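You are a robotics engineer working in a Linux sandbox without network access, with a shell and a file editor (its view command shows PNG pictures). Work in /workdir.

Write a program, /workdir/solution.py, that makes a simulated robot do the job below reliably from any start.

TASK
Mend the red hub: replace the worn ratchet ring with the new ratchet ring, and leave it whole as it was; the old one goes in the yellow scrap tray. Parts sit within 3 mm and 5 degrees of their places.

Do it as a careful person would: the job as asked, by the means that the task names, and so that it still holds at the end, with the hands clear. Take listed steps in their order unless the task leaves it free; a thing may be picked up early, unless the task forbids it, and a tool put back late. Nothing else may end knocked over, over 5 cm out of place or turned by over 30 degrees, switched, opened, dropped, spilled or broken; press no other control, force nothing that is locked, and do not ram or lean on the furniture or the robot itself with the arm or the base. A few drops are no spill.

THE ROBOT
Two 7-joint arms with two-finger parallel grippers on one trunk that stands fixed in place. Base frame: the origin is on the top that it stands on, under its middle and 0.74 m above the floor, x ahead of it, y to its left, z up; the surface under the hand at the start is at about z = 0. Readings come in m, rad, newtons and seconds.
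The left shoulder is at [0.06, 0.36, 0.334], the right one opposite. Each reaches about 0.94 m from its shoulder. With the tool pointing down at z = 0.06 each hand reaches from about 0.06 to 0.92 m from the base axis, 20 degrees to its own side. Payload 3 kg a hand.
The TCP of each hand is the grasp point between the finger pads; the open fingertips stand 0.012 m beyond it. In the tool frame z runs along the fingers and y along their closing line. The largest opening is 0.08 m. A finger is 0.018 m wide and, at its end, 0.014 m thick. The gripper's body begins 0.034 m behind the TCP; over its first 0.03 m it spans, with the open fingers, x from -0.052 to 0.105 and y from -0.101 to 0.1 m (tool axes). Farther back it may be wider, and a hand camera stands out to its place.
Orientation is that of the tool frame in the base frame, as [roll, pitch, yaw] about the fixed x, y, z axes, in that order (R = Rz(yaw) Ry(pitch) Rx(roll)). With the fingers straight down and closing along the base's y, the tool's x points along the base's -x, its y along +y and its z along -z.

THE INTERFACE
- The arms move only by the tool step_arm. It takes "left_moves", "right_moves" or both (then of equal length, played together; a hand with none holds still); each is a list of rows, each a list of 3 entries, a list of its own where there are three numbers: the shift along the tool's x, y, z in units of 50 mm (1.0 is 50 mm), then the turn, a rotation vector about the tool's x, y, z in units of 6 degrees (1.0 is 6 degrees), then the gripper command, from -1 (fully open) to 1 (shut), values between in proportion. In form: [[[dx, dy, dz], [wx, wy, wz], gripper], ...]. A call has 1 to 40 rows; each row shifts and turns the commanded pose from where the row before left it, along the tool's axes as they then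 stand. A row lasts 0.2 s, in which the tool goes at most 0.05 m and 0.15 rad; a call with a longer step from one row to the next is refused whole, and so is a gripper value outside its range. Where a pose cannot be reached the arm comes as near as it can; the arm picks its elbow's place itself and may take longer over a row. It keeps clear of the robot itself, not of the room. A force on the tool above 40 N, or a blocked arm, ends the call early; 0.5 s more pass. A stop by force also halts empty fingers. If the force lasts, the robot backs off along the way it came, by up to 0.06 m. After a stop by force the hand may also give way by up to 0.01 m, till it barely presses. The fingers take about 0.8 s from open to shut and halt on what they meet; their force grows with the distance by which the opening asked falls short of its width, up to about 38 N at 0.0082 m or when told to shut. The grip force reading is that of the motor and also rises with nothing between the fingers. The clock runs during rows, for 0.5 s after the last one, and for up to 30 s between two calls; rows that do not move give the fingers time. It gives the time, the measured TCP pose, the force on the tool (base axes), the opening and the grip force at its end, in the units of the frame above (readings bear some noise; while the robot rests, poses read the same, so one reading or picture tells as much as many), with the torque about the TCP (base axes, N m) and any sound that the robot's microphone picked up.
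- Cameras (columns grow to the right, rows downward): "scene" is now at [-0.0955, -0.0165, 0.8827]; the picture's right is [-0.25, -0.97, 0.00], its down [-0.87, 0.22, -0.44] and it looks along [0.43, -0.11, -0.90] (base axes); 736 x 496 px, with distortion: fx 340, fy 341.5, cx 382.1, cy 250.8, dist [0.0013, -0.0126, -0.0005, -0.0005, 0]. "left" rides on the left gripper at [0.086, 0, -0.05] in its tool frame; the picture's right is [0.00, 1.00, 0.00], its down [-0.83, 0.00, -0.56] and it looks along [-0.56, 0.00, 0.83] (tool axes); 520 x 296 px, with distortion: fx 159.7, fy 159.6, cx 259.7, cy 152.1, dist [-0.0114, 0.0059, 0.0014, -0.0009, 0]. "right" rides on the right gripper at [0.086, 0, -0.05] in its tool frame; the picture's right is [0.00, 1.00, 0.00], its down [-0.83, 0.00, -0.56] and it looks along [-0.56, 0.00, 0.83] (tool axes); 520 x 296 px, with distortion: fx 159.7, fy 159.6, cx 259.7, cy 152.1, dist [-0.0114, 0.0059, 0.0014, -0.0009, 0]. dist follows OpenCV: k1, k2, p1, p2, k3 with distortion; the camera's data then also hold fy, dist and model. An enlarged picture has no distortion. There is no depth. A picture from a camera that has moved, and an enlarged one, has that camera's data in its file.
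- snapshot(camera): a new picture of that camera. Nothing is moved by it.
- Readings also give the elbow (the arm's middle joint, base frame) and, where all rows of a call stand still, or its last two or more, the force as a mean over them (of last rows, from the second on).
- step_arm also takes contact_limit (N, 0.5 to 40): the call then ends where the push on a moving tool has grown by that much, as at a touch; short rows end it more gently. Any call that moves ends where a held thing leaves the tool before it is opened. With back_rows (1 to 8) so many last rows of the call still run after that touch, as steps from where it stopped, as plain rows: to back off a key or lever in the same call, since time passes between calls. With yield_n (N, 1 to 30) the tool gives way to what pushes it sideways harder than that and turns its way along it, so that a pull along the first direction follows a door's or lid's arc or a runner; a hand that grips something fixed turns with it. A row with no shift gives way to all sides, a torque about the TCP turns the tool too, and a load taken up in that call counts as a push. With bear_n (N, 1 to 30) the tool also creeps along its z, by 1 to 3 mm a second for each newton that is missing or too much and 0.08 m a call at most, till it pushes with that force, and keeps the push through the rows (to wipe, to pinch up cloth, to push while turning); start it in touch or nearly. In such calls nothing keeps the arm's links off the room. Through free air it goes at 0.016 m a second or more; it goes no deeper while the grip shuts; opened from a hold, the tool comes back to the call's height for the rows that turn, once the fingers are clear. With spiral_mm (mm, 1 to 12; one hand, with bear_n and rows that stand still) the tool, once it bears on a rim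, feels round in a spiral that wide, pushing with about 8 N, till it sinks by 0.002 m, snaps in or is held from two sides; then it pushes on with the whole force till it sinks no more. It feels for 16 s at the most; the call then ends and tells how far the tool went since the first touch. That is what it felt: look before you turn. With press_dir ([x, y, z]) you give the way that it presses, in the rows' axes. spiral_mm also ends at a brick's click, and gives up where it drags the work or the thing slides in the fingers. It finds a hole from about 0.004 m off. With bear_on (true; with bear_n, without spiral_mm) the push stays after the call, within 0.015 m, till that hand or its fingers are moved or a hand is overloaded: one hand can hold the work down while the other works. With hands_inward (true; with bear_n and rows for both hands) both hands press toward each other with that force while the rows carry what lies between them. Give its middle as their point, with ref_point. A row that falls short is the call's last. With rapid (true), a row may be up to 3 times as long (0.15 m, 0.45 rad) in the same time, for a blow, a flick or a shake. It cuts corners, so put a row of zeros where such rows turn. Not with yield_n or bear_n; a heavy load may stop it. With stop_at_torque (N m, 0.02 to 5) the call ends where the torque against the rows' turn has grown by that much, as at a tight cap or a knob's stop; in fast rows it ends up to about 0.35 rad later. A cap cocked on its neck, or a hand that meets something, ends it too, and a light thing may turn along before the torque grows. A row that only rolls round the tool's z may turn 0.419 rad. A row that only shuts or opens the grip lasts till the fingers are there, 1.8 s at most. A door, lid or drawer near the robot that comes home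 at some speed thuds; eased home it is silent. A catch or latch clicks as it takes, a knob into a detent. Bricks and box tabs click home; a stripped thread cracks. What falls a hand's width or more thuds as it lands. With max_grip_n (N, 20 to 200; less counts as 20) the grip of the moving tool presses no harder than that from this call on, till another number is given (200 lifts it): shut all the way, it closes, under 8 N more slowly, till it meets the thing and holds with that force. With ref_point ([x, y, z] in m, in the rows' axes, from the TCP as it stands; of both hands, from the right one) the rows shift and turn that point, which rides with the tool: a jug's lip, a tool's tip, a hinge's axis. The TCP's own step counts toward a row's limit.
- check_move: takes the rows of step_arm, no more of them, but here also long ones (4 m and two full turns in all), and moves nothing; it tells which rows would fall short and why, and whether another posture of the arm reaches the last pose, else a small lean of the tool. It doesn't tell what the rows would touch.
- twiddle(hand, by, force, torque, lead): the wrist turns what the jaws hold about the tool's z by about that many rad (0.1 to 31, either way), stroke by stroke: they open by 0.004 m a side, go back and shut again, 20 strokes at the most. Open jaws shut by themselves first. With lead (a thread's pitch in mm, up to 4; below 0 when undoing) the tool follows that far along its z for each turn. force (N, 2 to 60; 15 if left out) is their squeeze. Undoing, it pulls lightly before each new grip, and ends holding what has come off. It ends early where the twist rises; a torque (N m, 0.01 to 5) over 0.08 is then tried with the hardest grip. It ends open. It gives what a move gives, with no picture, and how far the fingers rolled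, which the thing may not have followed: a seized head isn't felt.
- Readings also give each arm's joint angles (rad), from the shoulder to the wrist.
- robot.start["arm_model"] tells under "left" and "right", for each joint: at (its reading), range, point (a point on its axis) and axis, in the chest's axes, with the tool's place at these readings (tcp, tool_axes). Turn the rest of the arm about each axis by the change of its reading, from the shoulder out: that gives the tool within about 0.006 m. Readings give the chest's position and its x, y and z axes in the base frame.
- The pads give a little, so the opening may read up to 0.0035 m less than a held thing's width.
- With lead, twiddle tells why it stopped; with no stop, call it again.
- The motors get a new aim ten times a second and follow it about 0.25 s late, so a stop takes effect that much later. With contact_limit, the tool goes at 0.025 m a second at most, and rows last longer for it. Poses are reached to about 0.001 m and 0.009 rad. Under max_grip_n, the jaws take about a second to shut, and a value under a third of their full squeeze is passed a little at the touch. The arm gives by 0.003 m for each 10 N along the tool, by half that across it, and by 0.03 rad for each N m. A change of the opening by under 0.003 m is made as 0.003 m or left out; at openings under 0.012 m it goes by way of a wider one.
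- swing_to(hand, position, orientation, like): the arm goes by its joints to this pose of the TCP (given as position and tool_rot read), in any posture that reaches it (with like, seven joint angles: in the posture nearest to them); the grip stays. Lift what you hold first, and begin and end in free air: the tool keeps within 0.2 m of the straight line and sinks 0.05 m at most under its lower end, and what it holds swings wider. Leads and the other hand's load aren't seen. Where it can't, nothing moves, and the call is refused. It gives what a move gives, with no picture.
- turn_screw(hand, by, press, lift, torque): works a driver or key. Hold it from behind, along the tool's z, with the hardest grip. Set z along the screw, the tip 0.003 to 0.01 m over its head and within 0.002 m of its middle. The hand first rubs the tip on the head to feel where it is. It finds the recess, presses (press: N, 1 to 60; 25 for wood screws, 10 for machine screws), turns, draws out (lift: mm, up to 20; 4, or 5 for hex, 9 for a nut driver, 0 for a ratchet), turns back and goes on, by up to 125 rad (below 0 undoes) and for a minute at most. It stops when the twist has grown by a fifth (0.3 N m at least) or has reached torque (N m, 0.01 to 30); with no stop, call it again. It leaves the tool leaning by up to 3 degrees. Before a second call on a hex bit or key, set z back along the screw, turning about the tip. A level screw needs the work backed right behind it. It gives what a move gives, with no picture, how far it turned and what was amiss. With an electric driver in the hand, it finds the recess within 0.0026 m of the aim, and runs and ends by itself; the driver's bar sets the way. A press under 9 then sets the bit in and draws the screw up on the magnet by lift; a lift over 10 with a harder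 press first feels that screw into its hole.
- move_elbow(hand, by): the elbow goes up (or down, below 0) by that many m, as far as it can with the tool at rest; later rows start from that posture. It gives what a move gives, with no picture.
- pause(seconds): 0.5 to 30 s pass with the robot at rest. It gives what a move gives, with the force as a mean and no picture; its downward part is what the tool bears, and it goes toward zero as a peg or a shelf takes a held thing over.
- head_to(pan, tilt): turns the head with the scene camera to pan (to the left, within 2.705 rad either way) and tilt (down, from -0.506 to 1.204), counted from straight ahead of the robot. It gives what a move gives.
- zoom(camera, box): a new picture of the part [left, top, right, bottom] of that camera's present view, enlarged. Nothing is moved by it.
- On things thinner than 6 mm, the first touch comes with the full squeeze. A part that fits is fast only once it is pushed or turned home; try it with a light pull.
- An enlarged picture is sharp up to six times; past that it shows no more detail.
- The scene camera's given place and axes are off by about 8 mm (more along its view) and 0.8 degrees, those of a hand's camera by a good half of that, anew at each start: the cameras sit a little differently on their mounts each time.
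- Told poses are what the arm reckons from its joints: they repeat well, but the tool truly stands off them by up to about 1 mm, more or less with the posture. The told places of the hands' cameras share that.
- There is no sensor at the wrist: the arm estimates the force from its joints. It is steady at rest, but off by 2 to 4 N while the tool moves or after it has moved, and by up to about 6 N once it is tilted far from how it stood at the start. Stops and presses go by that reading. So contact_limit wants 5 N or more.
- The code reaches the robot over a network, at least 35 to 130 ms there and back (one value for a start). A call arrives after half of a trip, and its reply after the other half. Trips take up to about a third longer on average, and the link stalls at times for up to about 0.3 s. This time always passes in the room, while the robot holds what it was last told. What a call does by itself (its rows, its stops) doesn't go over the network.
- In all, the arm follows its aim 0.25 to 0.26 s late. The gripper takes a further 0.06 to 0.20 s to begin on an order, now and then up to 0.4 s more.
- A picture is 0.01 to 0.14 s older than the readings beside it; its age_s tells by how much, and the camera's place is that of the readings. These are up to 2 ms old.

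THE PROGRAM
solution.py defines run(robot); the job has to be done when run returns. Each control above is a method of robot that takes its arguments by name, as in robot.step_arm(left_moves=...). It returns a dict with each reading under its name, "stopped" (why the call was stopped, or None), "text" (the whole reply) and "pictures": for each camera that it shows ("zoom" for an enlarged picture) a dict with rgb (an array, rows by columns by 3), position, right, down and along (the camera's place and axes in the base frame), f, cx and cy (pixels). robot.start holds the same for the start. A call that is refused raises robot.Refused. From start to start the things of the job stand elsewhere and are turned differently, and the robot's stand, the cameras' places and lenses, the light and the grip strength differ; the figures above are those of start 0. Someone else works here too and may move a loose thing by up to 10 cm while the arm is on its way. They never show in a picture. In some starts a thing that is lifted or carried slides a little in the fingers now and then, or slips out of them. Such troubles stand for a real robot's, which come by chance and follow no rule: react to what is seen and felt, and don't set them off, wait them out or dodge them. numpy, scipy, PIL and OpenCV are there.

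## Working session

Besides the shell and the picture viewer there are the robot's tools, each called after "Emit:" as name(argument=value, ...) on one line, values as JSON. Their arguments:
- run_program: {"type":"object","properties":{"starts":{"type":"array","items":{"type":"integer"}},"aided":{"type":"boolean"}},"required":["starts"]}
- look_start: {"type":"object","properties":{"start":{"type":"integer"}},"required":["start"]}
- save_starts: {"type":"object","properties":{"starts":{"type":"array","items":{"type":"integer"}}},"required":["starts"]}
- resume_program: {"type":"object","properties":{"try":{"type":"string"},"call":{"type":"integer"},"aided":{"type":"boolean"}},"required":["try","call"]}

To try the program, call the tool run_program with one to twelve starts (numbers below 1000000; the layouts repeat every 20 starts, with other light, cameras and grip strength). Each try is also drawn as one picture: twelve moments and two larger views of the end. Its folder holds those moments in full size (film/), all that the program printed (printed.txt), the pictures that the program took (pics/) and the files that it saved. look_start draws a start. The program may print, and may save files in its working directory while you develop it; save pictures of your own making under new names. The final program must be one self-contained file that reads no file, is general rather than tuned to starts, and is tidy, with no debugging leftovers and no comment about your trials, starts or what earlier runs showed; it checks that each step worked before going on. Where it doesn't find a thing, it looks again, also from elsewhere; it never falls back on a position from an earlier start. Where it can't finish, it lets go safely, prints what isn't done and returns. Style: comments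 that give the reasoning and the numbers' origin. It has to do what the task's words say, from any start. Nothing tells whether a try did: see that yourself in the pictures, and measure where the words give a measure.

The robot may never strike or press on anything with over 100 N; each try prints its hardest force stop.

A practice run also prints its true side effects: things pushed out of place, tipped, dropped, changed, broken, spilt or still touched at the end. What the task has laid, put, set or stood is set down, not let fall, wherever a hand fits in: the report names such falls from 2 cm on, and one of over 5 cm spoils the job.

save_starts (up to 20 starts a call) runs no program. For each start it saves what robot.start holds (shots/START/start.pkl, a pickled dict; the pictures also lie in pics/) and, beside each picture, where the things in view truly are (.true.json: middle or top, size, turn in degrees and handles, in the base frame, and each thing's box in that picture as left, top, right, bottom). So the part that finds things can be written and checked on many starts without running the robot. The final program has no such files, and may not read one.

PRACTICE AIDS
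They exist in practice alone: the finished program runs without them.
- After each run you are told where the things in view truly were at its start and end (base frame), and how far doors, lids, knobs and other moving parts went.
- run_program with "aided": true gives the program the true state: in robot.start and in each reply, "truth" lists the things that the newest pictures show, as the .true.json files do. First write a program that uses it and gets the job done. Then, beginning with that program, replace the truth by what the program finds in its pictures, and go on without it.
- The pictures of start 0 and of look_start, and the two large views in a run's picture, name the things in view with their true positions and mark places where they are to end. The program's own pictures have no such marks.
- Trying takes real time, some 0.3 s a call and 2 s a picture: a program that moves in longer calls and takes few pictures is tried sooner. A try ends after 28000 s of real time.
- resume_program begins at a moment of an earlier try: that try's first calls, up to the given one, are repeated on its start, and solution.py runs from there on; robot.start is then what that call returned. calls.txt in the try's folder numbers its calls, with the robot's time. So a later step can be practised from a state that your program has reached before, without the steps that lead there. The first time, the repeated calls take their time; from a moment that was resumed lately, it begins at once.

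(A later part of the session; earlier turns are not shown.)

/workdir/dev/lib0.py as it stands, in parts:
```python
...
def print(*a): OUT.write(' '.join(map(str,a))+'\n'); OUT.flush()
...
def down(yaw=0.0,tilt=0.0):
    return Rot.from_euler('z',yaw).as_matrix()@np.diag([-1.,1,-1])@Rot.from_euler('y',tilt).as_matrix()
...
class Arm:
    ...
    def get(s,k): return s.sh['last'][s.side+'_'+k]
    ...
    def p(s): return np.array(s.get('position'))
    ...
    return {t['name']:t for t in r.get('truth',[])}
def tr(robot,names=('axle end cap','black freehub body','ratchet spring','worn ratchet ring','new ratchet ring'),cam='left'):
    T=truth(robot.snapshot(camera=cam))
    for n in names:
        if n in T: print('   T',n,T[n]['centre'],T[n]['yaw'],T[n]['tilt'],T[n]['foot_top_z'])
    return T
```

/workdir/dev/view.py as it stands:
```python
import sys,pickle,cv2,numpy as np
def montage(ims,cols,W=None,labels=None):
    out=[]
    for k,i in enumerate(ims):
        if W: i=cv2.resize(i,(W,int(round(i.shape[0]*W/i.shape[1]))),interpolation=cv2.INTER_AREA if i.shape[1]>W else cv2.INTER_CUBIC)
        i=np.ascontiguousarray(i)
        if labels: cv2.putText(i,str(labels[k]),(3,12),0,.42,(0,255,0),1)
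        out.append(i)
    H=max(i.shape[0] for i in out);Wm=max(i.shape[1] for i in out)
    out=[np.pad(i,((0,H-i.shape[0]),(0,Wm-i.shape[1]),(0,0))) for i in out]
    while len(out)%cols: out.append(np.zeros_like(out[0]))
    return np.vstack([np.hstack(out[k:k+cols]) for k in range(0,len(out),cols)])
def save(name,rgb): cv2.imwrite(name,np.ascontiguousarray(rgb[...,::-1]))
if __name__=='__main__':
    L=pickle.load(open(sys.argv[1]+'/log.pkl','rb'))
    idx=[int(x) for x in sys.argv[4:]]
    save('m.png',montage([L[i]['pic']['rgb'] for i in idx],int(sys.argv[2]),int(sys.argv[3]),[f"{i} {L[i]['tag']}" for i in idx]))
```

View /workdir/m.png

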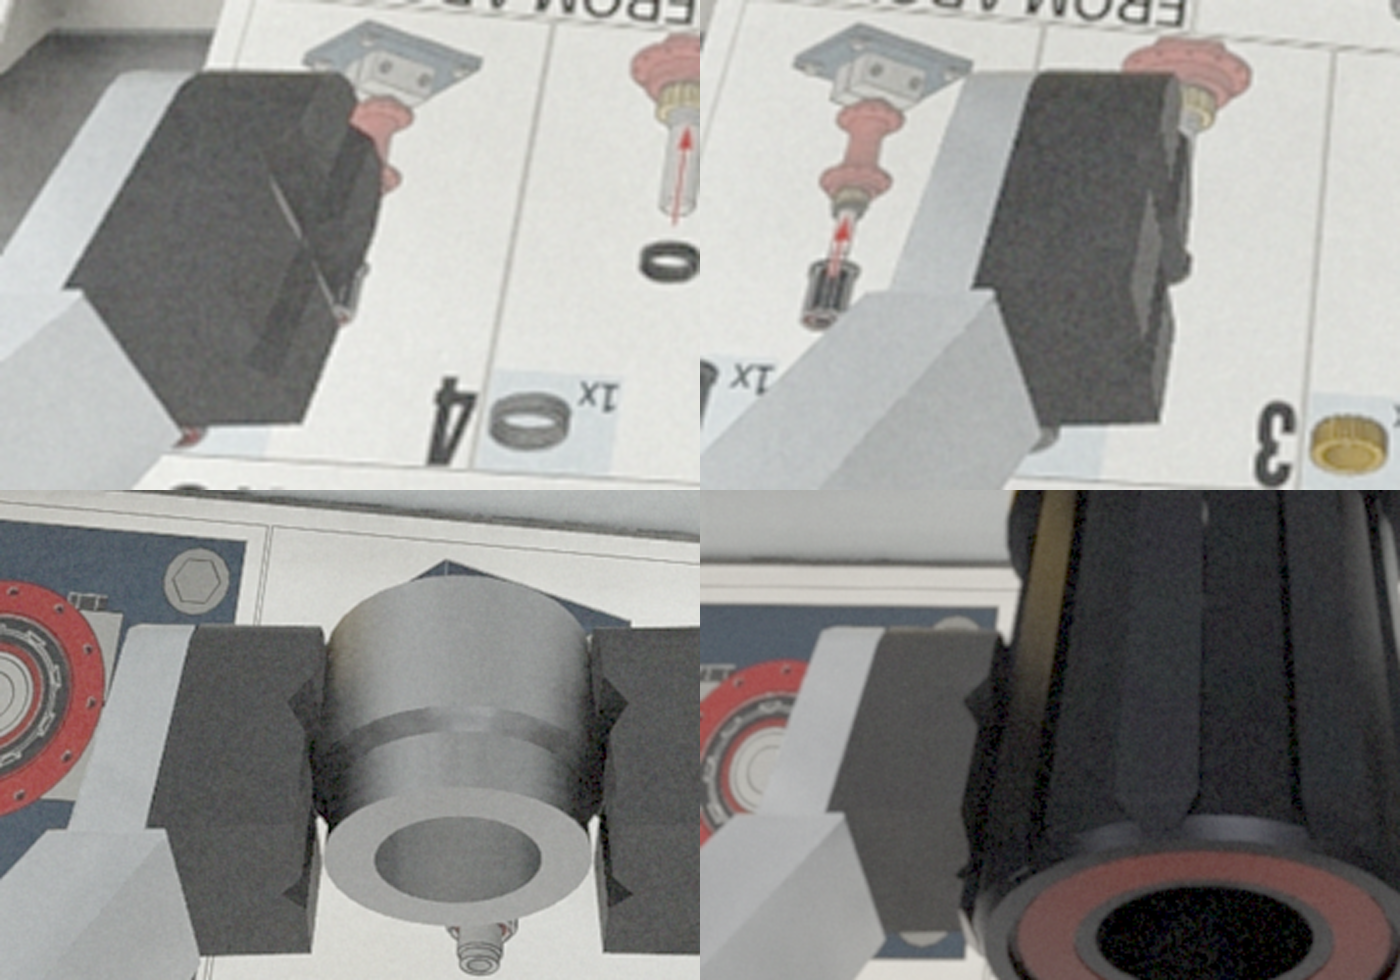

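```bash
mkdir -p /workdir/src && cd /workdir && cat > src/b_geometry.py <<'EOF'


# ---------------------------------------------------------------- poses
# A pose is a 4 x 4 matrix that takes a thing's own coordinates to the base's.

def frame(axes=np.eye(3), origin=(0, 0, 0)):
    pose = np.eye(4)
    pose[:3, :3], pose[:3, 3] = axes, origin
    return pose


def shift(x=0.0, y=0.0, z=0.0):
    return frame(origin=(x, y, z))


def turn(x=0.0, y=0.0, z=0.0):
    return frame(cv2.Rodrigues(np.array([x, y, z], float))[0])


def nudge(six):
    """The pose for three shifts and a rotation vector."""
    return shift(*six[:3]) @ turn(*six[3:])


def carry(pose, points):
    return np.asarray(points) @ pose[:3, :3].T + pose[:3, 3]


def rotvec(pose):
    return Rotation.from_matrix(pose[:3, :3]).as_rotvec()


def gap(a, b):
    """The distance and the angle between two poses."""
    return norm(a[:3, 3] - b[:3, 3]), norm(rotvec(inv(a) @ b))


def between(a, b, share):
    """The pose that lies this share of the straight way from a to b."""
    pose = a @ turn(*rotvec(inv(a) @ b) * share)
    pose[:3, 3] += (b[:3, 3] - a[:3, 3]) * share
    return pose


def hand_down(place, yaw=0.0, tilt=0.0):
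    """Fingers down. At yaw 0 the camera is on the robot's side of the hand and
    looks ahead; a positive tilt lifts it so that it looks more steeply down."""
    return shift(*place) @ turn(z=yaw) @ turn(y=np.pi + tilt)


def lean(pose):
    """The angle between a pose's z axis and the vertical."""
    return np.arccos(np.clip(pose[2, 2], -1, 1))


def grid(*axes):
    return np.stack(np.meshgrid(*axes, indexing="ij"), -1).reshape(-1, len(axes))


def span(half, step):
    """Even steps from -half to half, with 0 among them."""
    count = int(round(half / step))
    return np.arange(-count, count + 1) * step
EOF
cat > src/c_edges.py <<'EOF'


# ---------------------------------------------------------------- seeing
# Things are measured by laying the edges of their shapes over a picture. The
# hub and all its parts are round, so one kind of shape serves for all of them.

class Shape:
    """A solid of revolution about z, given by its sections as (radius, z) in mm.
    Every corner of a section is a circular edge, and so is a change of colour."""

    CELL = 0.2 * MM

    def __init__(self, *sections):
        self.sections = [np.array(s, float) * MM for s in sections]
        corners = np.vstack(self.sections)
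        self.radius = corners[:, 0].max()
        self.low, self.high = corners[:, 1].min(), corners[:, 1].max()
        solid = np.zeros(self._cell(self.radius, self.high)[::-1] + 4, np.uint8)
        for section in self.sections:
            cv2.fillPoly(solid, [self._cell(*section.T).T.astype(np.int32)], 1)
        # Worn down by two cells, or every edge would be hidden by its own face.
        self.solid = cv2.erode(solid, np.ones((5, 5), np.uint8)) > 0

    def _cell(self, radius, z):
        return np.rint(np.array([radius, z - self.low + 3 * self.CELL]) / self.CELL).astype(int)

    def hides(self, points, eye):
        ray = eye - points
        ray /= norm(ray, axis=1, keepdims=True)
        steps = np.linspace(0.1, 1, 60) ** 2 * np.hypot(2 * self.radius, self.high - self.low)
        way = points[:, None] + steps[:, None] * ray[:, None]
        col, row = self._cell(np.hypot(way[..., 0], way[..., 1]), way[..., 2])
        rows, cols = self.solid.shape
        return self.solid[np.clip(row, 0, rows - 1), np.clip(col, 0, cols - 1)].any(1)

    def edges(self, eye, step=1.5 * MM):
        """Points and tangents of the circles and outlines that show from eye."""
        points, tangents = [], []
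        for section in self.sections:
            for (r, z), (dr, dz) in zip(section, np.roll(section, -1, 0) - section):
                angle = np.linspace(0, 2 * np.pi, int(2 * np.pi * r / step), endpoint=False)
                points.append(np.c_[r * np.cos(angle), r * np.sin(angle), z + 0 * angle])
                tangents.append(np.c_[-np.sin(angle), np.cos(angle), 0 * angle])
                if dz < 2 * step:
                    continue
                graze = (r + dr / dz * (eye[2] - z)) / np.hypot(*eye[:2])
                for side in (-1, 1) if abs(graze) < 1 else ():
                    angle = np.arctan2(eye[1], eye[0]) + side * np.arccos(graze)
                    way = np.array([dr * np.cos(angle), dr * np.sin(angle), dz])
                    share = np.arange(step / 2, dz, step)[:, None] / dz
                    points.append([r * np.cos(angle), r * np.sin(angle), z] + share * way)
                    tangents.append(way / norm(way) + 0 * share)
        points, tangents = np.vstack(points), np.vstack(tangents)
        seen = ~self.hides(points, eye)
        return points[seen], tangents[seen]


class View:
    """An enlarged (so undistorted) picture with its camera's pose."""

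    def __init__(self, picture, camera, tool=None):
        self.rgb, self.focal = picture["rgb"], picture["f"]
        self.middle = np.array([picture["cx"], picture["cy"]])
        self.size = np.array(self.rgb.shape[1::-1])
        self.camera, self.tool = camera, tool
        # The root evens out the contrast between dark and bright things.
        self.smooth = cv2.GaussianBlur(np.sqrt(self.rgb.astype(np.float32) / 255), (0, 0), 1.0)
        gx, gy = (cv2.Sobel(self.smooth, cv2.CV_32F, *d, scale=1 / 8) for d in ((1, 0), (0, 1)))
        # Edge direction as a doubled angle, so that light-dark equals dark-light.
        field = np.dstack([(gx * gx - gy * gy).mean(2), (2 * gx * gy).mean(2)])
        self.slope = np.sqrt((gx * gx + gy * gy).mean(2))
        self.grain = float(np.percentile(self.slope, 25))
        self.field = field / (self.slope[..., None] ** 2 + (4 * self.grain) ** 2)

    def pixels(self, points):
        """Where points given in the camera's own frame show."""
        return self.middle + self.focal * points[..., :2] / np.maximum(points[..., 2:], MM)

    def project(self, points):
        return self.pixels(carry(inv(self.camera), points))

    def on_level(self, pixels, z):
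        """The points at height z that show at these pixels."""
        flat = (np.asarray(pixels, float) - self.middle) / self.focal
        ray = np.append(flat, np.ones_like(flat[..., :1]), -1) @ self.camera[:3, :3].T
        eye = self.camera[:3, 3]
        return eye + ray * (z - eye[2]) / np.minimum(ray[..., 2:], -1e-3)

    def holds(self, pixels, border=2):
        return ((pixels >= border) & (pixels < self.size - border)).all(-1)

    def trace(self, pose, points, tangents):
        """Pixels and unit normals of edges, their pose given in the camera's frame."""
        pixels = self.pixels(carry(pose, points))
        way = self.pixels(carry(pose, points + 0.1 * MM * tangents)) - pixels
        return pixels, way[:, ::-1] * [1, -1] / (norm(way, axis=1, keepdims=True) + 1e-9)

    def agreement(self, pose, points, tangents, moves=np.zeros((1, 3)), blur=0):
        """How well the picture's edges run along these (0 for chance, 1 at best),
        for each of the moves, which are shifts in the camera's frame."""
        normals = self.trace(pose, points, tangents)[1]
        doubled = np.c_[normals[:, 0] ** 2 - normals[:, 1] ** 2, 2 * normals.prod(1)]
        field = cv2.GaussianBlur(self.field, (0, 0), blur) if blur else self.field
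        found = sample(field, self.pixels(carry(pose, points) + moves[:, None]))
        return (found * doubled).sum(2).mean(1)

    def offsets(self, pixels, normals, reach):
        """How far along its normal the nearest good edge lies from each pixel,
        and a weight from 0 to 1 for how clear that edge is."""
        steps = span(reach + 1, 0.5)
        line = sample(self.smooth, pixels[:, None] + steps[:, None] * normals[:, None])
        slope = np.sqrt(((line[:, 2:] - line[:, :-2]) ** 2).mean(2))
        left, mid, right = slope[:, :-2], slope[:, 1:-1], slope[:, 2:]
        clear = mid ** 2 / (mid ** 2 + (5 * self.grain) ** 2) * (mid >= left) * (mid > right)
        steps = steps[2:-2]
        best = (clear * mid ** 0.3 * np.exp(-(steps / reach) ** 2)).argmax(1)
        a, b, c, weight = (v[np.arange(len(best)), best] for v in (left, mid, right, clear))
        peak = steps[best] + 0.25 * (c - a) / np.maximum(2 * b - a - c, 1e-6) * (weight > 0)
        return peak, weight * self.holds(pixels, reach + 1)


def sample(image, pixels):
    return cv2.remap(image, pixels.astype(np.float32), None, cv2.INTER_LINEAR)


def fit(model, start, spread, reaches=(6, 4, 3, 2, 2, 1.5), prior=None):
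    """Refine the numbers of a model until its edges lie on those of the pictures.

    model(numbers) lists (view, pose in that camera's frame, points, tangents).
    Each number is drawn to its prior value, within about its spread."""
    numbers, spread = np.array(start, float), np.array(spread, float)
    prior = numbers.copy() if prior is None else prior
    for reach in reaches:
        edges = model(numbers)
        traced = [view.trace(*rest) for view, *rest in edges]
        found = [edge[0].offsets(*t, reach) for edge, t in zip(edges, traced)]
        pixels, normals, miss, weight = map(np.concatenate, (*zip(*traced), *zip(*found)))
        slopes = []
        for change in np.diag(spread) * 0.01:
            moved = [v.pixels(carry(pose, p)) for v, pose, p, _ in model(numbers + change)]
            slopes.append(((np.vstack(moved) - pixels) * normals).sum(1) / 0.01)
        slopes, step = np.array(slopes), np.zeros(len(numbers))
        for _ in range(4):
            # Cauchy weights let stray edges go; 0.3 because neighbours err alike.
            trust = 0.3 * weight / (1 + ((miss - step @ slopes) / (0.4 * reach)) ** 2)
            step = np.linalg.solve(slopes * trust @ slopes.T + np.eye(len(step)),
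                                   slopes @ (trust * miss) + (prior - numbers) / spread)
        numbers += step * spread
    return numbers
EOF
cat > dev/base.py <<'EOF'
import pickle,sys,glob
sys.path.insert(0,'/workdir/dev')
import cv2, numpy as np
from numpy.linalg import inv,norm
from scipy.spatial.transform import Rotation
from view import montage,save
np.set_printoptions(precision=2,suppress=True,linewidth=170)
MM=1e-3
for f in ('b_geometry','c_edges'): exec(open(f'/workdir/src/{f}.py').read())
def campose(p): 
    R=np.array([p['right'],p['down'],p['along']]).T
    return frame(Rotation.from_matrix(R).as_matrix(),p['position'])
def load(run):
    L=pickle.load(open(f'/workdir/runs/{run}/log.pkl','rb'))
    for e in L:
        e['tool']=frame(e['R'],e['p']); e['view']=View(e['pic'],campose(e['pic']),e['tool'])
    return L
def draw(view,terms,k=2,gamma=.6,crop=None,col=(0,255,0)):
    im=cv2.resize((255*(view.rgb/255.)**gamma).astype('uint8'),None,fx=k,fy=k,interpolation=cv2.INTER_CUBIC)
    allp=[]
    for pose,P in terms:
        px=(view.pixels(carry(pose,P))+.5)*k-.5; allp.append(px)
        for u,v in px:
            if 0<=u<im.shape[1]-1 and 0<=v<im.shape[0]-1: im[int(round(v)),int(round(u))]=col
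    if crop:
        allp=np.vstack(allp);c=(allp.min(0)+allp.max(0))/2;w,h=crop
        l=int(np.clip(c[0]-w/2,0,max(0,im.shape[1]-w)));t=int(np.clip(c[1]-h/2,0,max(0,im.shape[0]-h)))
        im=im[t:t+h,l:l+w]
    return im
RUNS=['007_start%d'%s for s in (1,2,3,5,8,10,11,17)]
EOF
cat > t.py <<'EOF'
exec(open('dev/base.py').read())
for r in RUNS[:4]:
    L=load(r)
    for e in L[1:4]:
        m=inv(e['tool'])@e['view'].camera
        print(r,e['side'],m[:3,3]*1000,np.degrees(rotvec(m)),round(e['view'].grain,4),e['pic']['f'],e['pic']['cx'],e['pic']['cy'])
print(e['pic']['position'],e['pic']['right'])
L=load('007_start10')
save('m.png',montage([draw(L[i]['view'],[],3)[:, 380:1180] for i in (2,17)],2))
EOF
python3 t.py
```

```text
007_start1 left [ 86.    -0.23 -50.6 ] [-26.87 -26.85  86.97] 0.0019 349.5 259.3 -20.2
007_start1 left [ 86.1   -0.43 -50.7 ] [-26.86 -26.86  86.98] 0.0021 347.5 260.7 184.5
007_start1 left [ 85.76  -0.12 -50.7 ] [-26.87 -26.74  87.09] 0.002 347.8 259.9 183.7
007_start2 right [ 86.7    0.88 -49.9 ] [-26.83 -26.8   87.17] 0.0014 349.5 259.3 -20.2
007_start2 right [ 86.9    1.28 -50.2 ] [-26.84 -26.8   87.15] 0.0018 348.0 259.0 184.2
007_start2 right [ 87.06   0.78 -49.95] [-26.85 -26.81  87.16] 0.0017 348.0 259.4 184.5
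007_start3 left [ 85.9    0.07 -50.6 ] [-26.81 -26.91  87.14] 0.0012 349.5 259.3 -20.2
007_start3 left [ 86.1   -0.13 -50.6 ] [-26.81 -26.89  87.15] 0.0012 347.8 258.8 184.9
007_start3 left [ 85.99   0.09 -50.67] [-26.85 -26.86  87.06] 0.0011 347.8 260.9 184.7
007_start5 right [ 86.7    0.63 -50.1 ] [-26.82 -26.76  87.03] 0.0011 349.5 259.3 -20.2
007_start5 right [ 86.9    1.03 -50.3 ] [-26.85 -26.74  87.01] 0.0013 347.5 257.8 185.0
007_start5 right [ 86.94   0.64 -50.13] [-26.85 -26.8   86.97] 0.0012 347.5 260.1 184.1
[0.23 0.17 0.27] [0.93 0.37 0.  ]
```

View /workdir/m.png

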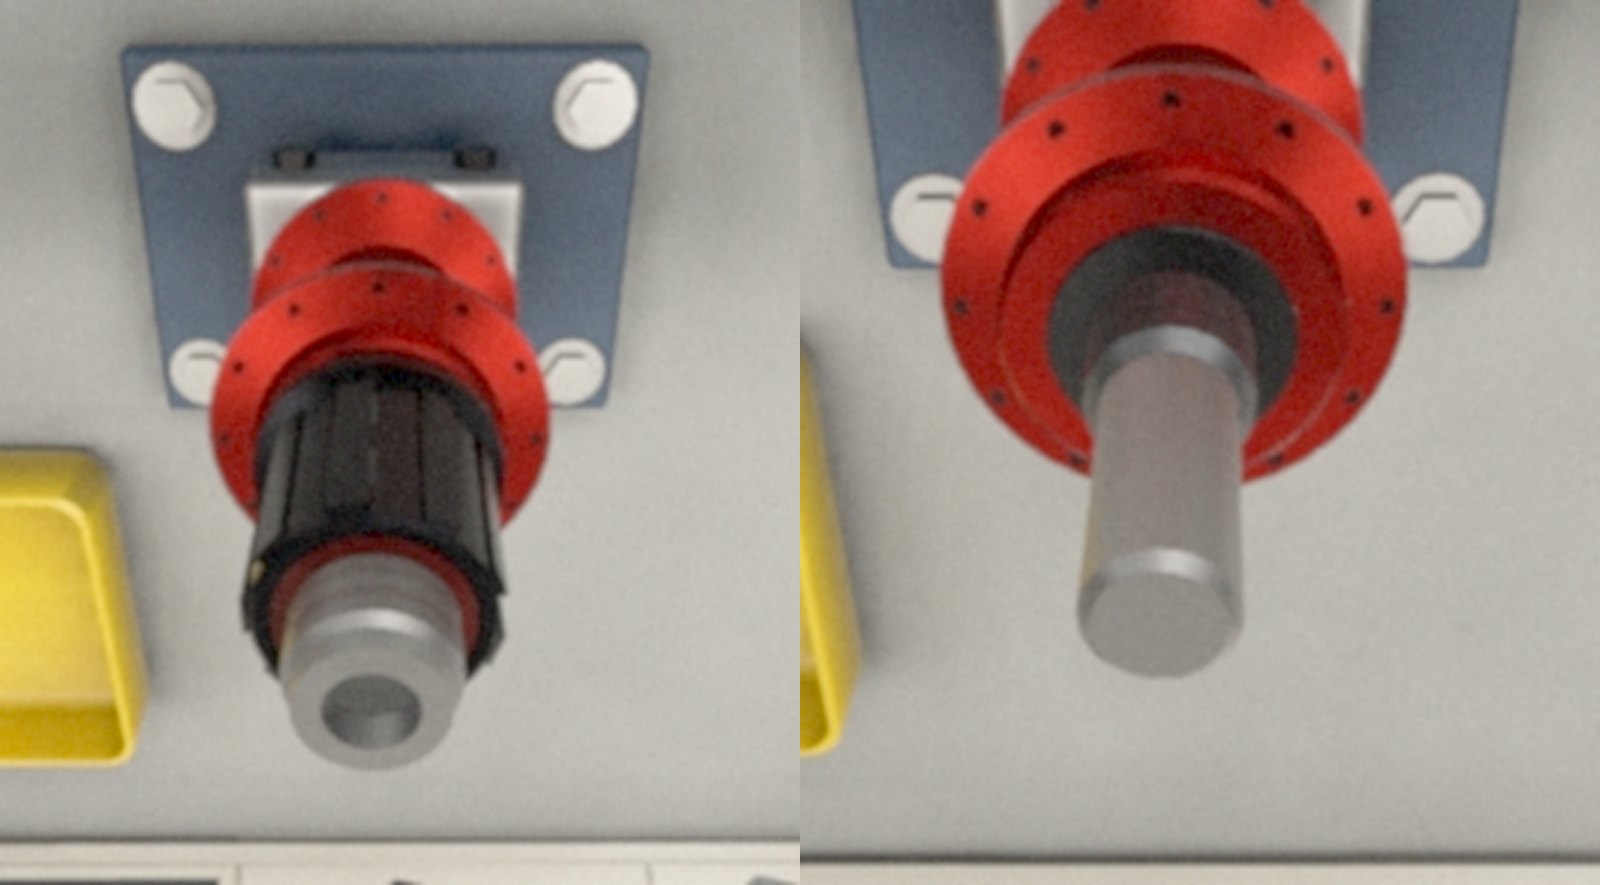

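```bash
cd /workdir && cat >> dev/base.py <<'EOF'
def unit(v): return np.array(v,float)/norm(v)
def nominal(L):
    e=L[0]; m=inv(e['tool'])@e['view'].camera; return m
def line(a,b,n):
    a,b=np.array(a,float),np.array(b,float); return np.linspace(a,b,n)*MM,np.tile(unit(b-a),(n,1))
def circle(r,z,n=60,c=(0,0),a0=0,a1=2*np.pi):
    a=np.linspace(a0,a1,n,endpoint=False); return np.c_[c[0]+r*np.cos(a),c[1]+r*np.sin(a),z+0*a]*MM,np.c_[-np.sin(a),np.cos(a),0*a]
def cat(ls): return np.vstack([l[0] for l in ls]),np.vstack([l[1] for l in ls])
def padedges(op,g):
    h=op*500; za,zb,yc,yc2,xa=g; out=[]
    for s in(-1,1):
        out+=[line((xa,s*(h+2),za),(xa,s*(h+9),za),12),line((-8.75,s*(h+1.5),zb),(-8.75,s*(h+6),zb),8),line((8.75,s*(h+yc2),-4),(8.75,s*(h+yc),9),16)]
    return cat(out)
EOF
cat > t.py <<'EOF'
exec(open('dev/base.py').read())
g=np.array([11.5,-6.5,10,10,8.])
ims=[];D={}
for r in RUNS:
    L=load(r); m=nominal(L); D[r]=L
    moves=grid(span(.008,.0005),span(.008,.0005),span(.008,.001))
    sc=sum(e['view'].agreement(inv(m),*padedges(e['opening'],g),moves,1) for e in L[:2])/2
    mv=moves[sc.argmax()]
    x=fit(lambda x:[(e['view'],inv(m@nudge(x)),*padedges(e['opening'],g)) for e in L[:2]],np.r_[-mv,0,0,0],[.004]*3+[.005]*3,prior=np.zeros(6))
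    M=m@nudge(x)
    print(r,sc.max().round(2),mv*1000,x*1000,M[:3,3]*1000,[e['view'].agreement(inv(M),*padedges(e['opening'],g)) for e in L[:2]])
    if len(ims)<4: ims+=[draw(e['view'],[(inv(M),padedges(e['opening'],g)[0])],3)[200:680,:800] for e in L[:2]]
save('m.png',montage(ims,2,700))
EOF
python3 t.py
```

```text
007_start1 0.72 [-0.5  0.5 -8. ] [ 1.06 -0.31  7.69  0.79 -1.58  1.36] [ 82.02   1.23 -43.77] [array([0.83]), array([0.73])]
007_start2 0.54 [ 0.5  0.5 -8. ] [ 0.17 -1.27  6.26  0.6   0.97  1.57] [ 84.74   0.95 -44.01] [array([0.37]), array([0.69])]
007_start3 0.73 [-2.  4.  0.] [ 2.37 -3.78  0.17  0.59 -3.35 -3.74] [ 88.92   2.45 -48.33] [array([0.77]), array([0.83])]
007_start5 0.7 [ 1.  -3.5 -8. ] [-0.79  3.88  7.9  -0.16 -0.3   2.31] [ 79.05  -0.15 -45.74] [array([0.73]), array([0.66])]
007_start8 0.67 [-4.5 -2.   8. ] [ 4.19  2.57 -7.84 -0.8   3.09 -0.37] [ 88.57   4.15 -58.52] [array([0.76]), array([0.52])]
007_start10 0.65 [-3.5  1.5 -5. ] [ 3.17 -1.13  5.59  0.78  2.49  0.92] [ 83.8    2.86 -45.33] [array([0.64]), array([0.76])]
007_start11 0.65 [ 2.5 -1.5  7. ] [-2.19  1.76 -6.57 -0.64  1.15  4.46] [ 88.94  -1.02 -56.43] [array([0.72]), array([0.73])]
007_start17 0.75 [-7.  0. -1.] [ 6.44  0.56  1.38 -0.35  2.97 -1.84] [ 84.67   6.38 -49.88] [array([0.85]), array([0.68])]
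```

View /workdir/m.png

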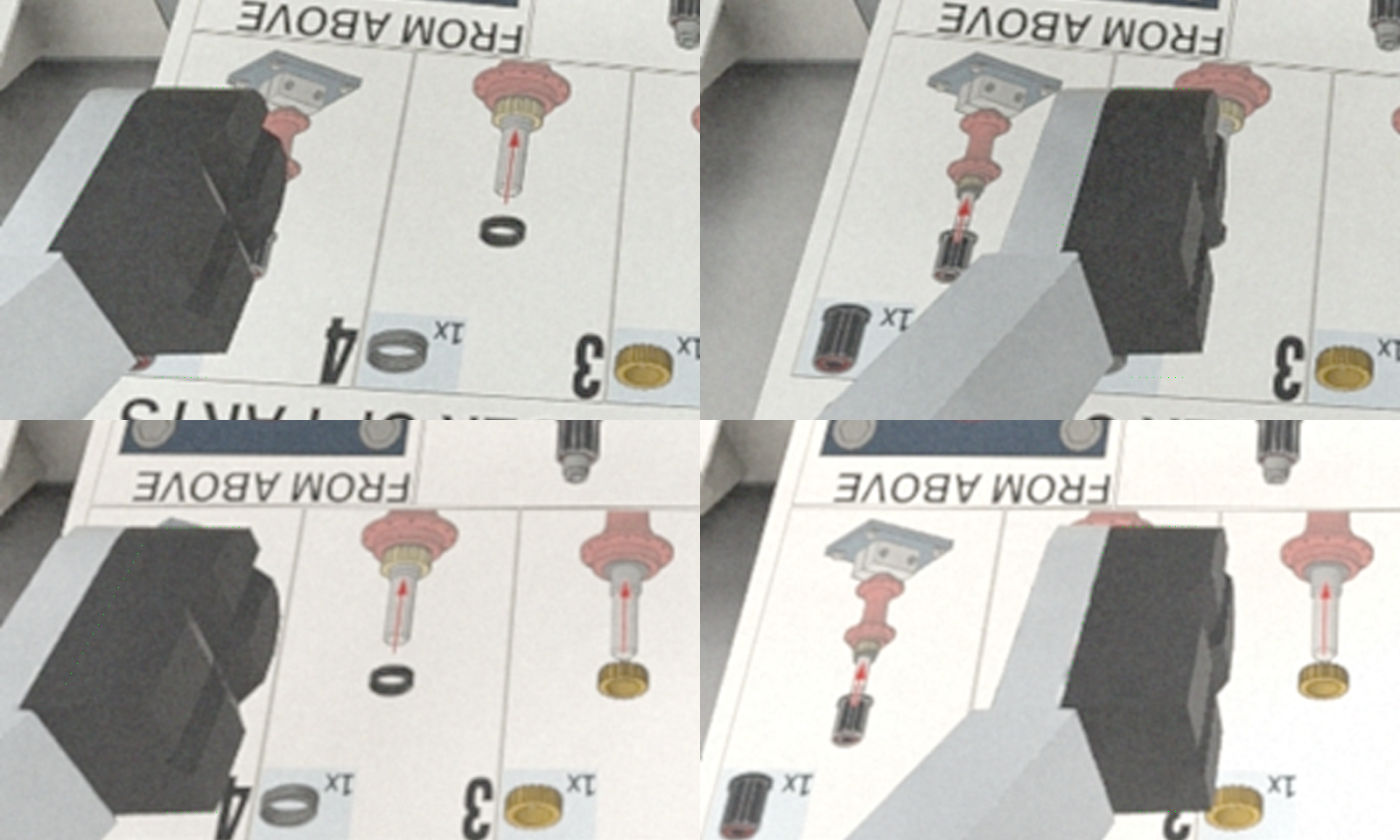

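```bash
cd /workdir && sed -i 's/im\[int(round(v)),int(round(u))\]=col/im[int(v):int(v)+2,int(u):int(u)+2]=col/' dev/base.py && cat > t.py <<'EOF'
exec(open('dev/base.py').read())
g=np.array([11.5,-4.3,9.5,9.5,8.])
ims=[];D={};X=[];Ms=[]
for r in RUNS:
    L=load(r); m=nominal(L); D[r]=L; Ms.append(m)
    moves=grid(span(.009,.0005),span(.009,.0005),span(.016,.001))
    sc=sum(np.concatenate([e['view'].agreement(inv(m),*padedges(e['opening'],g),mm,1) for mm in np.array_split(moves,3)]) for e in L[:2])/2
    mv=moves[sc.argmax()]
    x=fit(lambda x:[(e['view'],inv(m@nudge(x)),*padedges(e['opening'],g)) for e in L[:2]],np.r_[-mv,0,0,0],[.004]*3+[.005]*3,prior=np.zeros(6))
    X.append(x)
def mod(v):
    return [(e['view'],inv(Ms[i]@nudge(v[5+6*i:11+6*i])),*padedges(e['opening'],v[:5])) for i,r in enumerate(RUNS) for e in D[r][:2]]
v=fit(mod,np.r_[g,np.ravel(X)],np.r_[[.01,2,2,2,.01],([.004]*3+[.005]*3)*8],prior=np.r_[g,np.zeros(48)],reaches=(6,5,4,3,3,2,2))
print(v[:5]);print(v[5:].reshape(8,6)*1000)
print([t[0].agreement(*t[1:])[0].round(2) for t in mod(v)])
T=mod(v)
save('m.png',montage([draw(t[0],[(t[1],t[2])],3)[230:680,:700] for t in T[:4]],4,400))
pickle.dump((v,Ms),open('dev/pads.pkl','wb'))
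# (r,z) vote for the whole hub
rs=np.arange(3,36,.25);zs=np.arange(60,182,.5);H=np.zeros((len(zs),len(rs)))
for i,r in enumerate(RUNS):
    M=Ms[i]@nudge(v[5+6*i:11+6*i]); hub=np.array(D[r][2]['truth']['axle end cap']['centre'])*[1,1,0]
    for e in D[r][2:6]:
        pose=inv(e['tool']@M)@shift(*hub)
        for k,rr in enumerate(rs):
            H[:,k]+=e['view'].agreement(pose@shift(z=.12),*circle(rr,0),(zs[:,None]*MM-.12)*pose[:3,2])
H/=32
from scipy import ndimage
pk=np.argwhere((H==ndimage.maximum_filter(H,(9,7)))&(H>.25))
print([(rs[k],zs[j],round(H[j,k],2)) for j,k in pk])
EOF
python3 t.py
```

```text
[11.5  -4.02  9.31  9.36  8.  ]
[[ 0.43  0.2   8.96  2.17  2.91  0.03]
 [-1.86  2.05 14.99  2.57  1.8   0.99]
 [ 1.76 -3.31  1.43  0.93  0.3  -5.18]
 [-1.49  4.11  9.23 -0.4   2.28 -3.78]
 [ 5.    1.64 -4.62 -1.43 -1.04  4.49]
 [ 3.42 -0.78  6.8  -0.55  0.81  2.2 ]
 [-1.98  2.14 -5.21 -1.11 -0.68  4.02]
 [ 7.1  -0.1   4.48  0.06 -0.85  2.86]]
[np.float64(0.97), np.float64(0.98), np.float64(0.95), np.float64(0.95), np.float64(0.93), np.float64(0.95), np.float64(0.96), np.float64(0.95), np.float64(0.86), np.float64(0.98), np.float64(0.95), np.float64(0.96), np.float64(0.93), np.float64(0.92), np.float64(0.94), np.float64(0.98)]
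[(np.float64(29.0), np.float64(60.0), np.float64(0.26)), (np.float64(28.75), np.float64(107.0), np.float64(0.6)), (np.float64(20.75), np.float64(111.0), np.float64(0.48)), (np.float64(19.0), np.float64(115.5), np.float64(0.5)), (np.float64(15.75), np.float64(119.5), np.float64(0.26)), (np.float64(17.25), np.float64(156.5), np.float64(0.46)), (np.float64(13.25), np.float64(158.5), np.float64(0.57)), (np.float64(11.75), np.float64(161.0), np.float64(0.51)), (np.float64(15.25), np.float64(162.0), np.float64(0.58)), (np.float64(8.0), np.float64(165.0), np.float64(0.33)), (np.float64(5.25), np.float64(169.5), np.float64(0.37)), (np.float64(11.0), np.float64(170.0), np.float64(0.66)), (np.float64(7.75), np.float64(173.0), np.float64(0.5)), (np.float64(9.5), np.float64(175.0), np.float64(0.61)), (np.float64(6.0), np.float64(175.5), np.float64(0.78))]
```

View /workdir/m.png

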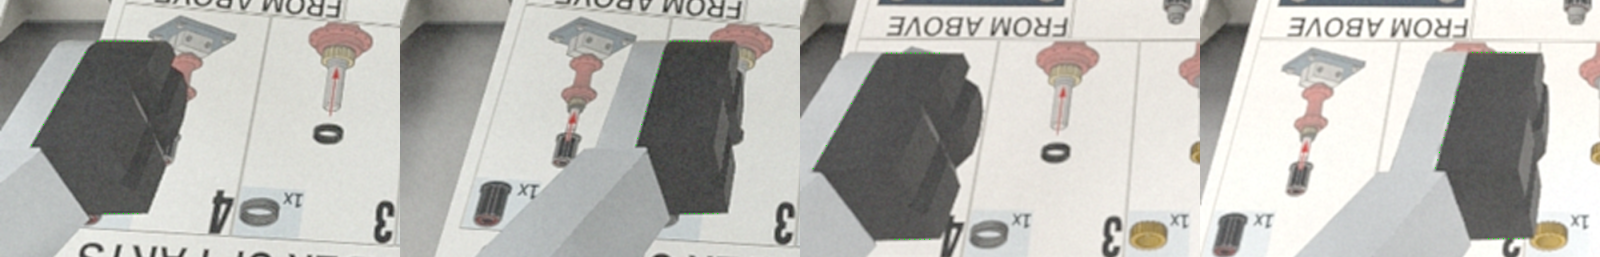

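```bash
cd /workdir && cat > t.py <<'EOF'
exec(open('dev/base.py').read())
v0,Ms=pickle.load(open('dev/pads.pkl','rb'))
D={r:load(r) for r in RUNS}
hubs=[np.array(D[r][2]['truth']['axle end cap']['centre'])*[1,1,0] for r in RUNS]
def padedges2(op,g):
    h=op*500; za,zb,yc,xf=g; out=[]
    for s in(-1,1):
        out+=[line((xf,s*(h+2),za),(xf,s*(h+9),za),12),line((-xf,s*(h+1.5),zb),(-xf,s*(h+5),zb),8),line((xf,s*(h+yc),-3),(xf,s*(h+yc),9),16)]
    return cat(out)
def hubedges(q,eye):
    a=np.arctan2(eye[1],eye[0])
    return cat([circle(q[0],176,30),circle(q[1],176,40),circle(q[2],q[3],40,a0=a+1.2,a1=a+1.9),circle(q[2],q[3],40,a0=a-1.9,a1=a-1.2),circle(q[2],q[4],40,a0=a-.8,a1=a+.8),circle(q[5],q[6],30,a0=a-1.2,a1=a+1.2)])
g0=np.array([11.5,-4,9.33,8.5]);q0=np.array([6,9.5,29,108,107,11,170.5])
def mod(v,only=None):
    out=[]
    for i,r in enumerate(RUNS):
        x=v[11+9*i:20+9*i]; M=Ms[i]@nudge(x[:6])
        for e in D[r][:2]: out.append((e['view'],inv(M),*padedges2(e['opening'],v[:4])))
        for e in D[r][2:6]:
            eye=(e['tool']@Ms[i])[:3,3]-hubs[i]
            out.append((e['view'],inv(e['tool']@M)@shift(*(hubs[i]+x[6:])),*hubedges(v[4:11],eye)))
    return out
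st=np.r_[g0,q0,np.c_[v0[5:].reshape(8,6),np.zeros((8,3))].ravel()]
v=fit(mod,st,np.r_[[2]*4,[1]*7,([.004,.004,.008]+[.006]*3+[.001,.001,.0004])*8],prior=np.r_[g0,q0,np.zeros(72)],reaches=(5,4,3,3,2,2))
print(v[:11]);print(v[11:].reshape(8,9)*1000)
T=mod(v)
print(np.array([t[0].agreement(*t[1:])[0] for t in T]).reshape(8,6))
res=[]
for t in T:
    x=fit(lambda x:[(t[0],shift(*x,0)@t[1],t[2],t[3])],[0,0],[.002,.002],reaches=(2,2)); res.append(x*1000)
print(np.array(res).reshape(8,12))
pickle.dump({r:(Ms[i]@nudge(v[11+9*i:17+9*i]),hubs[i]+v[17+9*i:20+9*i]) for i,r in enumerate(RUNS)},open('dev/cal.pkl','wb'))
EOF
time python3 t.py
```

```text
[  9.44  -5.06   9.36   9.26   5.84   9.59  28.82 107.82 105.09  11.41 171.38]
[[ -0.03   0.59   7.38   2.11   7.21  -1.55   0.35   0.17   0.44]
 [ -2.23   2.47  13.47   2.6    5.96  -0.19   0.45  -0.5    0.32]
 [  1.15  -2.61  -0.6    5.33   5.89  -7.21  -0.37  -0.46   0.37]
 [ -2.04   3.69   8.02 -10.15   6.53  -6.89   1.01  -0.79  -0.47]
 [  5.53   1.38  -5.92  -8.12  -5.48   6.11   0.43   0.31   0.27]
 [  3.57  -0.77   5.3   -4.61  -0.82   2.45  -0.12  -0.04  -0.12]
 [ -1.91   2.33  -6.87  -3.04  -1.21   3.89   0.13   0.08   0.35]
 [  7.11  -0.85   3.49 -12.91  -1.25   2.29   0.09   0.19   0.15]]
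[[0.95 0.98 0.88 0.86 0.85 0.77]
 [0.97 0.94 0.85 0.9  0.87 0.8 ]
 [0.96 0.97 0.88 0.92 0.85 0.8 ]
 [0.94 0.94 0.86 0.93 0.87 0.76]
 [0.83 0.98 0.89 0.93 0.89 0.81]
 [0.95 0.97 0.87 0.92 0.85 0.8 ]
 [0.91 0.91 0.85 0.91 0.85 0.77]
 [0.92 0.98 0.91 0.92 0.88 0.81]]
[[ 0.03 -0.01 -0.02  0.    0.04 -0.02  0.02  0.03 -0.01  0.03 -0.14 -0.09]
 [ 0.07  0.01  0.   -0.01 -0.07 -0.16  0.06 -0.   -0.01  0.13 -0.15  0.07]
 [ 0.06 -0.04  0.01  0.01  0.06 -0.08 -0.02  0.09 -0.03  0.07 -0.11 -0.03]
 [-0.01 -0.01 -0.03  0.03 -0.1  -0.29  0.2   0.08  0.04  0.13 -0.25 -0.14]
 [ 0.03 -0.03 -0.01  0.    0.01  0.1  -0.04 -0.05  0.02 -0.07  0.09  0.09]
 [-0.01 -0.02 -0.01  0.01 -0.    0.04  0.02  0.01  0.03 -0.01 -0.03 -0.06]
 [ 0.03  0.01  0.    0.   -0.02 -0.12  0.04  0.09 -0.06  0.11  0.03 -0.24]
 [ 0.05  0.   -0.04  0.01  0.03  0.03  0.01 -0.   -0.01  0.   -0.19 -0.13]]
real	0m8.948s
user	0m8.829s
sys	0m0.997s
```

```bash
cd /workdir && cat >> dev/base.py <<'EOF'
NAMES=dict(cap='axle end cap',body='black freehub body',spring='ratchet spring',worn='worn ratchet ring',new='new ratchet ring')
def loadcal():
    C=pickle.load(open('/workdir/dev/cal.pkl','rb'));D={}
    for r in RUNS:
        D[r]=load(r)
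        for e in D[r]: e['view'].camera=e['tool']@C[r][0]; e['hub']=C[r][1]; e['run']=r; e['mount']=C[r][0]
    return [e for r in RUNS for e in D[r]]
EOF
cat > t.py <<'EOF'
exec(open('dev/base.py').read())
from scipy import ndimage
E=loadcal()
def vote(items,rs,zs,th):
    H=np.zeros((len(zs),len(rs)))
    for view,pose in items:
        pose=inv(view.camera)@pose
        for k,rr in enumerate(rs): H[:,k]+=view.agreement(pose@shift(z=zs.mean()*MM),*circle(rr,0),((zs-zs.mean())[:,None]*MM)*pose[:3,2])
    H/=len(items)
    pk=np.argwhere((H==ndimage.maximum_filter(H,(9,9)))&(H>th))
    print(len(items),' '.join(f'({rs[k]:.1f},{zs[j]:.1f}):{H[j,k]:.2f}' for j,k in pk))
for tag in('hub after off cap','hub after off body','hub after off spring','hub after off worn'):
    it=[(e['view'],shift(*e['hub'])) for e in E if e['tag']==tag and norm(e['p'][:2]-e['hub'][:2])<.004 and e['run']!='007_start1']
    print(tag); vote(it,np.arange(4,32,.125),np.arange(100,175,.25),.33)
for n in('new','spring','body','cap'):
    it=[]
    for e in E:
        t=e['truth'].get(NAMES[n])
        if e['tag']=='table '+n and t and t['foot_top_z'][0]==0 and norm(e['p'][:2]-t['centre'][:2])<.003: it.append((e['view'],shift(*e['p'][:2],0)))
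    print('table',n); vote(it,np.arange(4,22,.125),np.arange(-3,44,.25),.3)
ims=[]
for tag in('hub after off cap','hub after off body','hub after off spring','hub after on new','table new','table spring','table body','table cap','held new','held spring','held cap','held worn'):
    e=[e for e in E if e['tag']==tag and e['run']=='007_start17'][0]
    h=300 if tag.startswith('table') else 390
    im=draw(e['view'],[],3 if tag.startswith('table') else 2); c=np.array(im.shape[:2])//2
    ims.append(im[max(0,c[0]-195):c[0]+195,c[1]-195:c[1]+195])
save('m.png',montage(ims,4))
EOF
time python3 t.py
```

```text
hub after off cap
7 (28.8,108.0):0.67 (21.0,110.5):0.54 (15.2,111.8):0.36 (17.5,112.0):0.48 (21.1,116.5):0.54 (20.0,118.2):0.57 (4.2,152.5):0.43 (11.6,155.2):0.34 (5.6,155.5):0.43 (7.9,157.0):0.43 (17.5,158.0):0.66 (8.0,159.2):0.44 (9.5,159.5):0.54 (14.4,161.8):0.85 (4.9,163.8):0.39 (12.2,164.2):0.69 (7.6,168.0):0.92 (6.5,170.5):0.66
hub after off body
4 (28.9,108.8):0.84 (21.5,112.2):0.55 (21.4,117.0):0.61 (19.9,117.2):0.48 (23.8,118.8):0.39 (20.4,119.2):0.51 (22.1,119.5):0.49 (15.8,120.0):0.55 (21.1,121.0):0.47 (17.6,124.2):0.41 (18.2,126.0):0.43 (9.9,131.0):0.55 (13.4,131.0):0.68 (11.5,134.8):0.65 (8.0,135.5):0.49 (7.6,168.2):0.86 (6.0,170.0):0.71
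hub after off spring
2 (27.4,100.0):0.40 (28.8,108.8):0.85 (21.5,112.5):0.55 (21.2,117.2):0.62 (22.0,119.5):0.50 (15.6,119.8):0.53 (21.1,121.0):0.50 (6.5,125.2):0.34 (18.4,125.8):0.41 (8.2,129.0):0.42 (10.4,129.2):0.57 (9.5,131.8):0.65 (8.1,136.2):0.49 (7.6,168.2):0.89 (6.0,170.0):0.72
hub after off worn
3 (20.2,106.5):0.39 (29.0,108.0):0.81 (18.6,110.2):0.39 (21.2,113.0):0.50 (20.2,115.8):0.50 (21.2,116.8):0.54 (15.2,118.5):0.71 (21.1,120.8):0.46 (16.6,122.8):0.44 (12.6,125.2):0.36 (17.8,125.8):0.44 (8.4,128.5):0.37 (9.6,131.2):0.60 (8.0,135.5):0.43 (7.6,167.8):0.84 (6.1,169.5):0.64
table new
4 (12.8,-3.0):0.47 (8.2,0.2):0.35 (15.0,1.5):0.52 (5.5,2.5):0.55 (9.5,2.5):0.39 (17.6,5.2):0.55 (12.1,5.8):0.38 (14.9,9.5):0.54 (10.0,9.8):0.78 (11.5,13.2):0.49
table spring
3 (13.0,-2.0):0.60 (13.4,-0.5):0.59 (9.2,-0.2):0.65 (10.5,0.0):0.62 (14.8,1.0):0.65 (10.2,3.2):0.63 (12.1,4.5):0.74 (12.1,6.5):0.72 (7.2,6.8):0.39 (8.1,8.2):0.33
table body
2 (17.4,-3.0):0.40 (15.1,0.0):0.32 (20.0,0.2):0.62 (14.1,1.2):0.31 (16.9,3.5):0.31 (15.8,4.8):0.34 (17.0,4.8):0.32 (20.2,4.8):0.53 (18.2,8.5):0.37 (17.9,31.2):0.41 (15.6,32.5):0.34 (17.6,32.8):0.39 (15.5,34.2):0.33 (14.4,34.5):0.38 (5.5,35.8):0.35 (11.1,37.0):0.68 (17.2,39.0):0.66 (7.9,40.2):0.96 (9.2,40.5):0.97 (13.2,40.5):0.98 (15.4,41.2):0.80 (11.1,43.8):0.68
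table cap
1 (9.2,8.2):0.33 (7.1,9.0):0.33 (11.2,10.0):0.43 (5.6,10.8):0.32 (8.9,12.0):0.58 (4.0,13.0):0.53 (12.1,13.2):0.38 (7.5,13.5):0.53 (10.9,15.0):0.44 (5.6,16.0):0.68 (10.1,16.8):0.31Traceback (most recent call last):
  File "/workdir/t.py", line 23, in <module>
    e=[e for e in E if e['tag']==tag and e['run']=='007_start17'][0]
      ~~~~~~~~~~~~~~~~~~~~~~~~~~~~~~~~~~~~~~~~~~~~~~~~~~~~~~~~~~~^^^
IndexError: list index out of range

real	0m8.579s
user	0m7.665s
sys	0m1.116s
```

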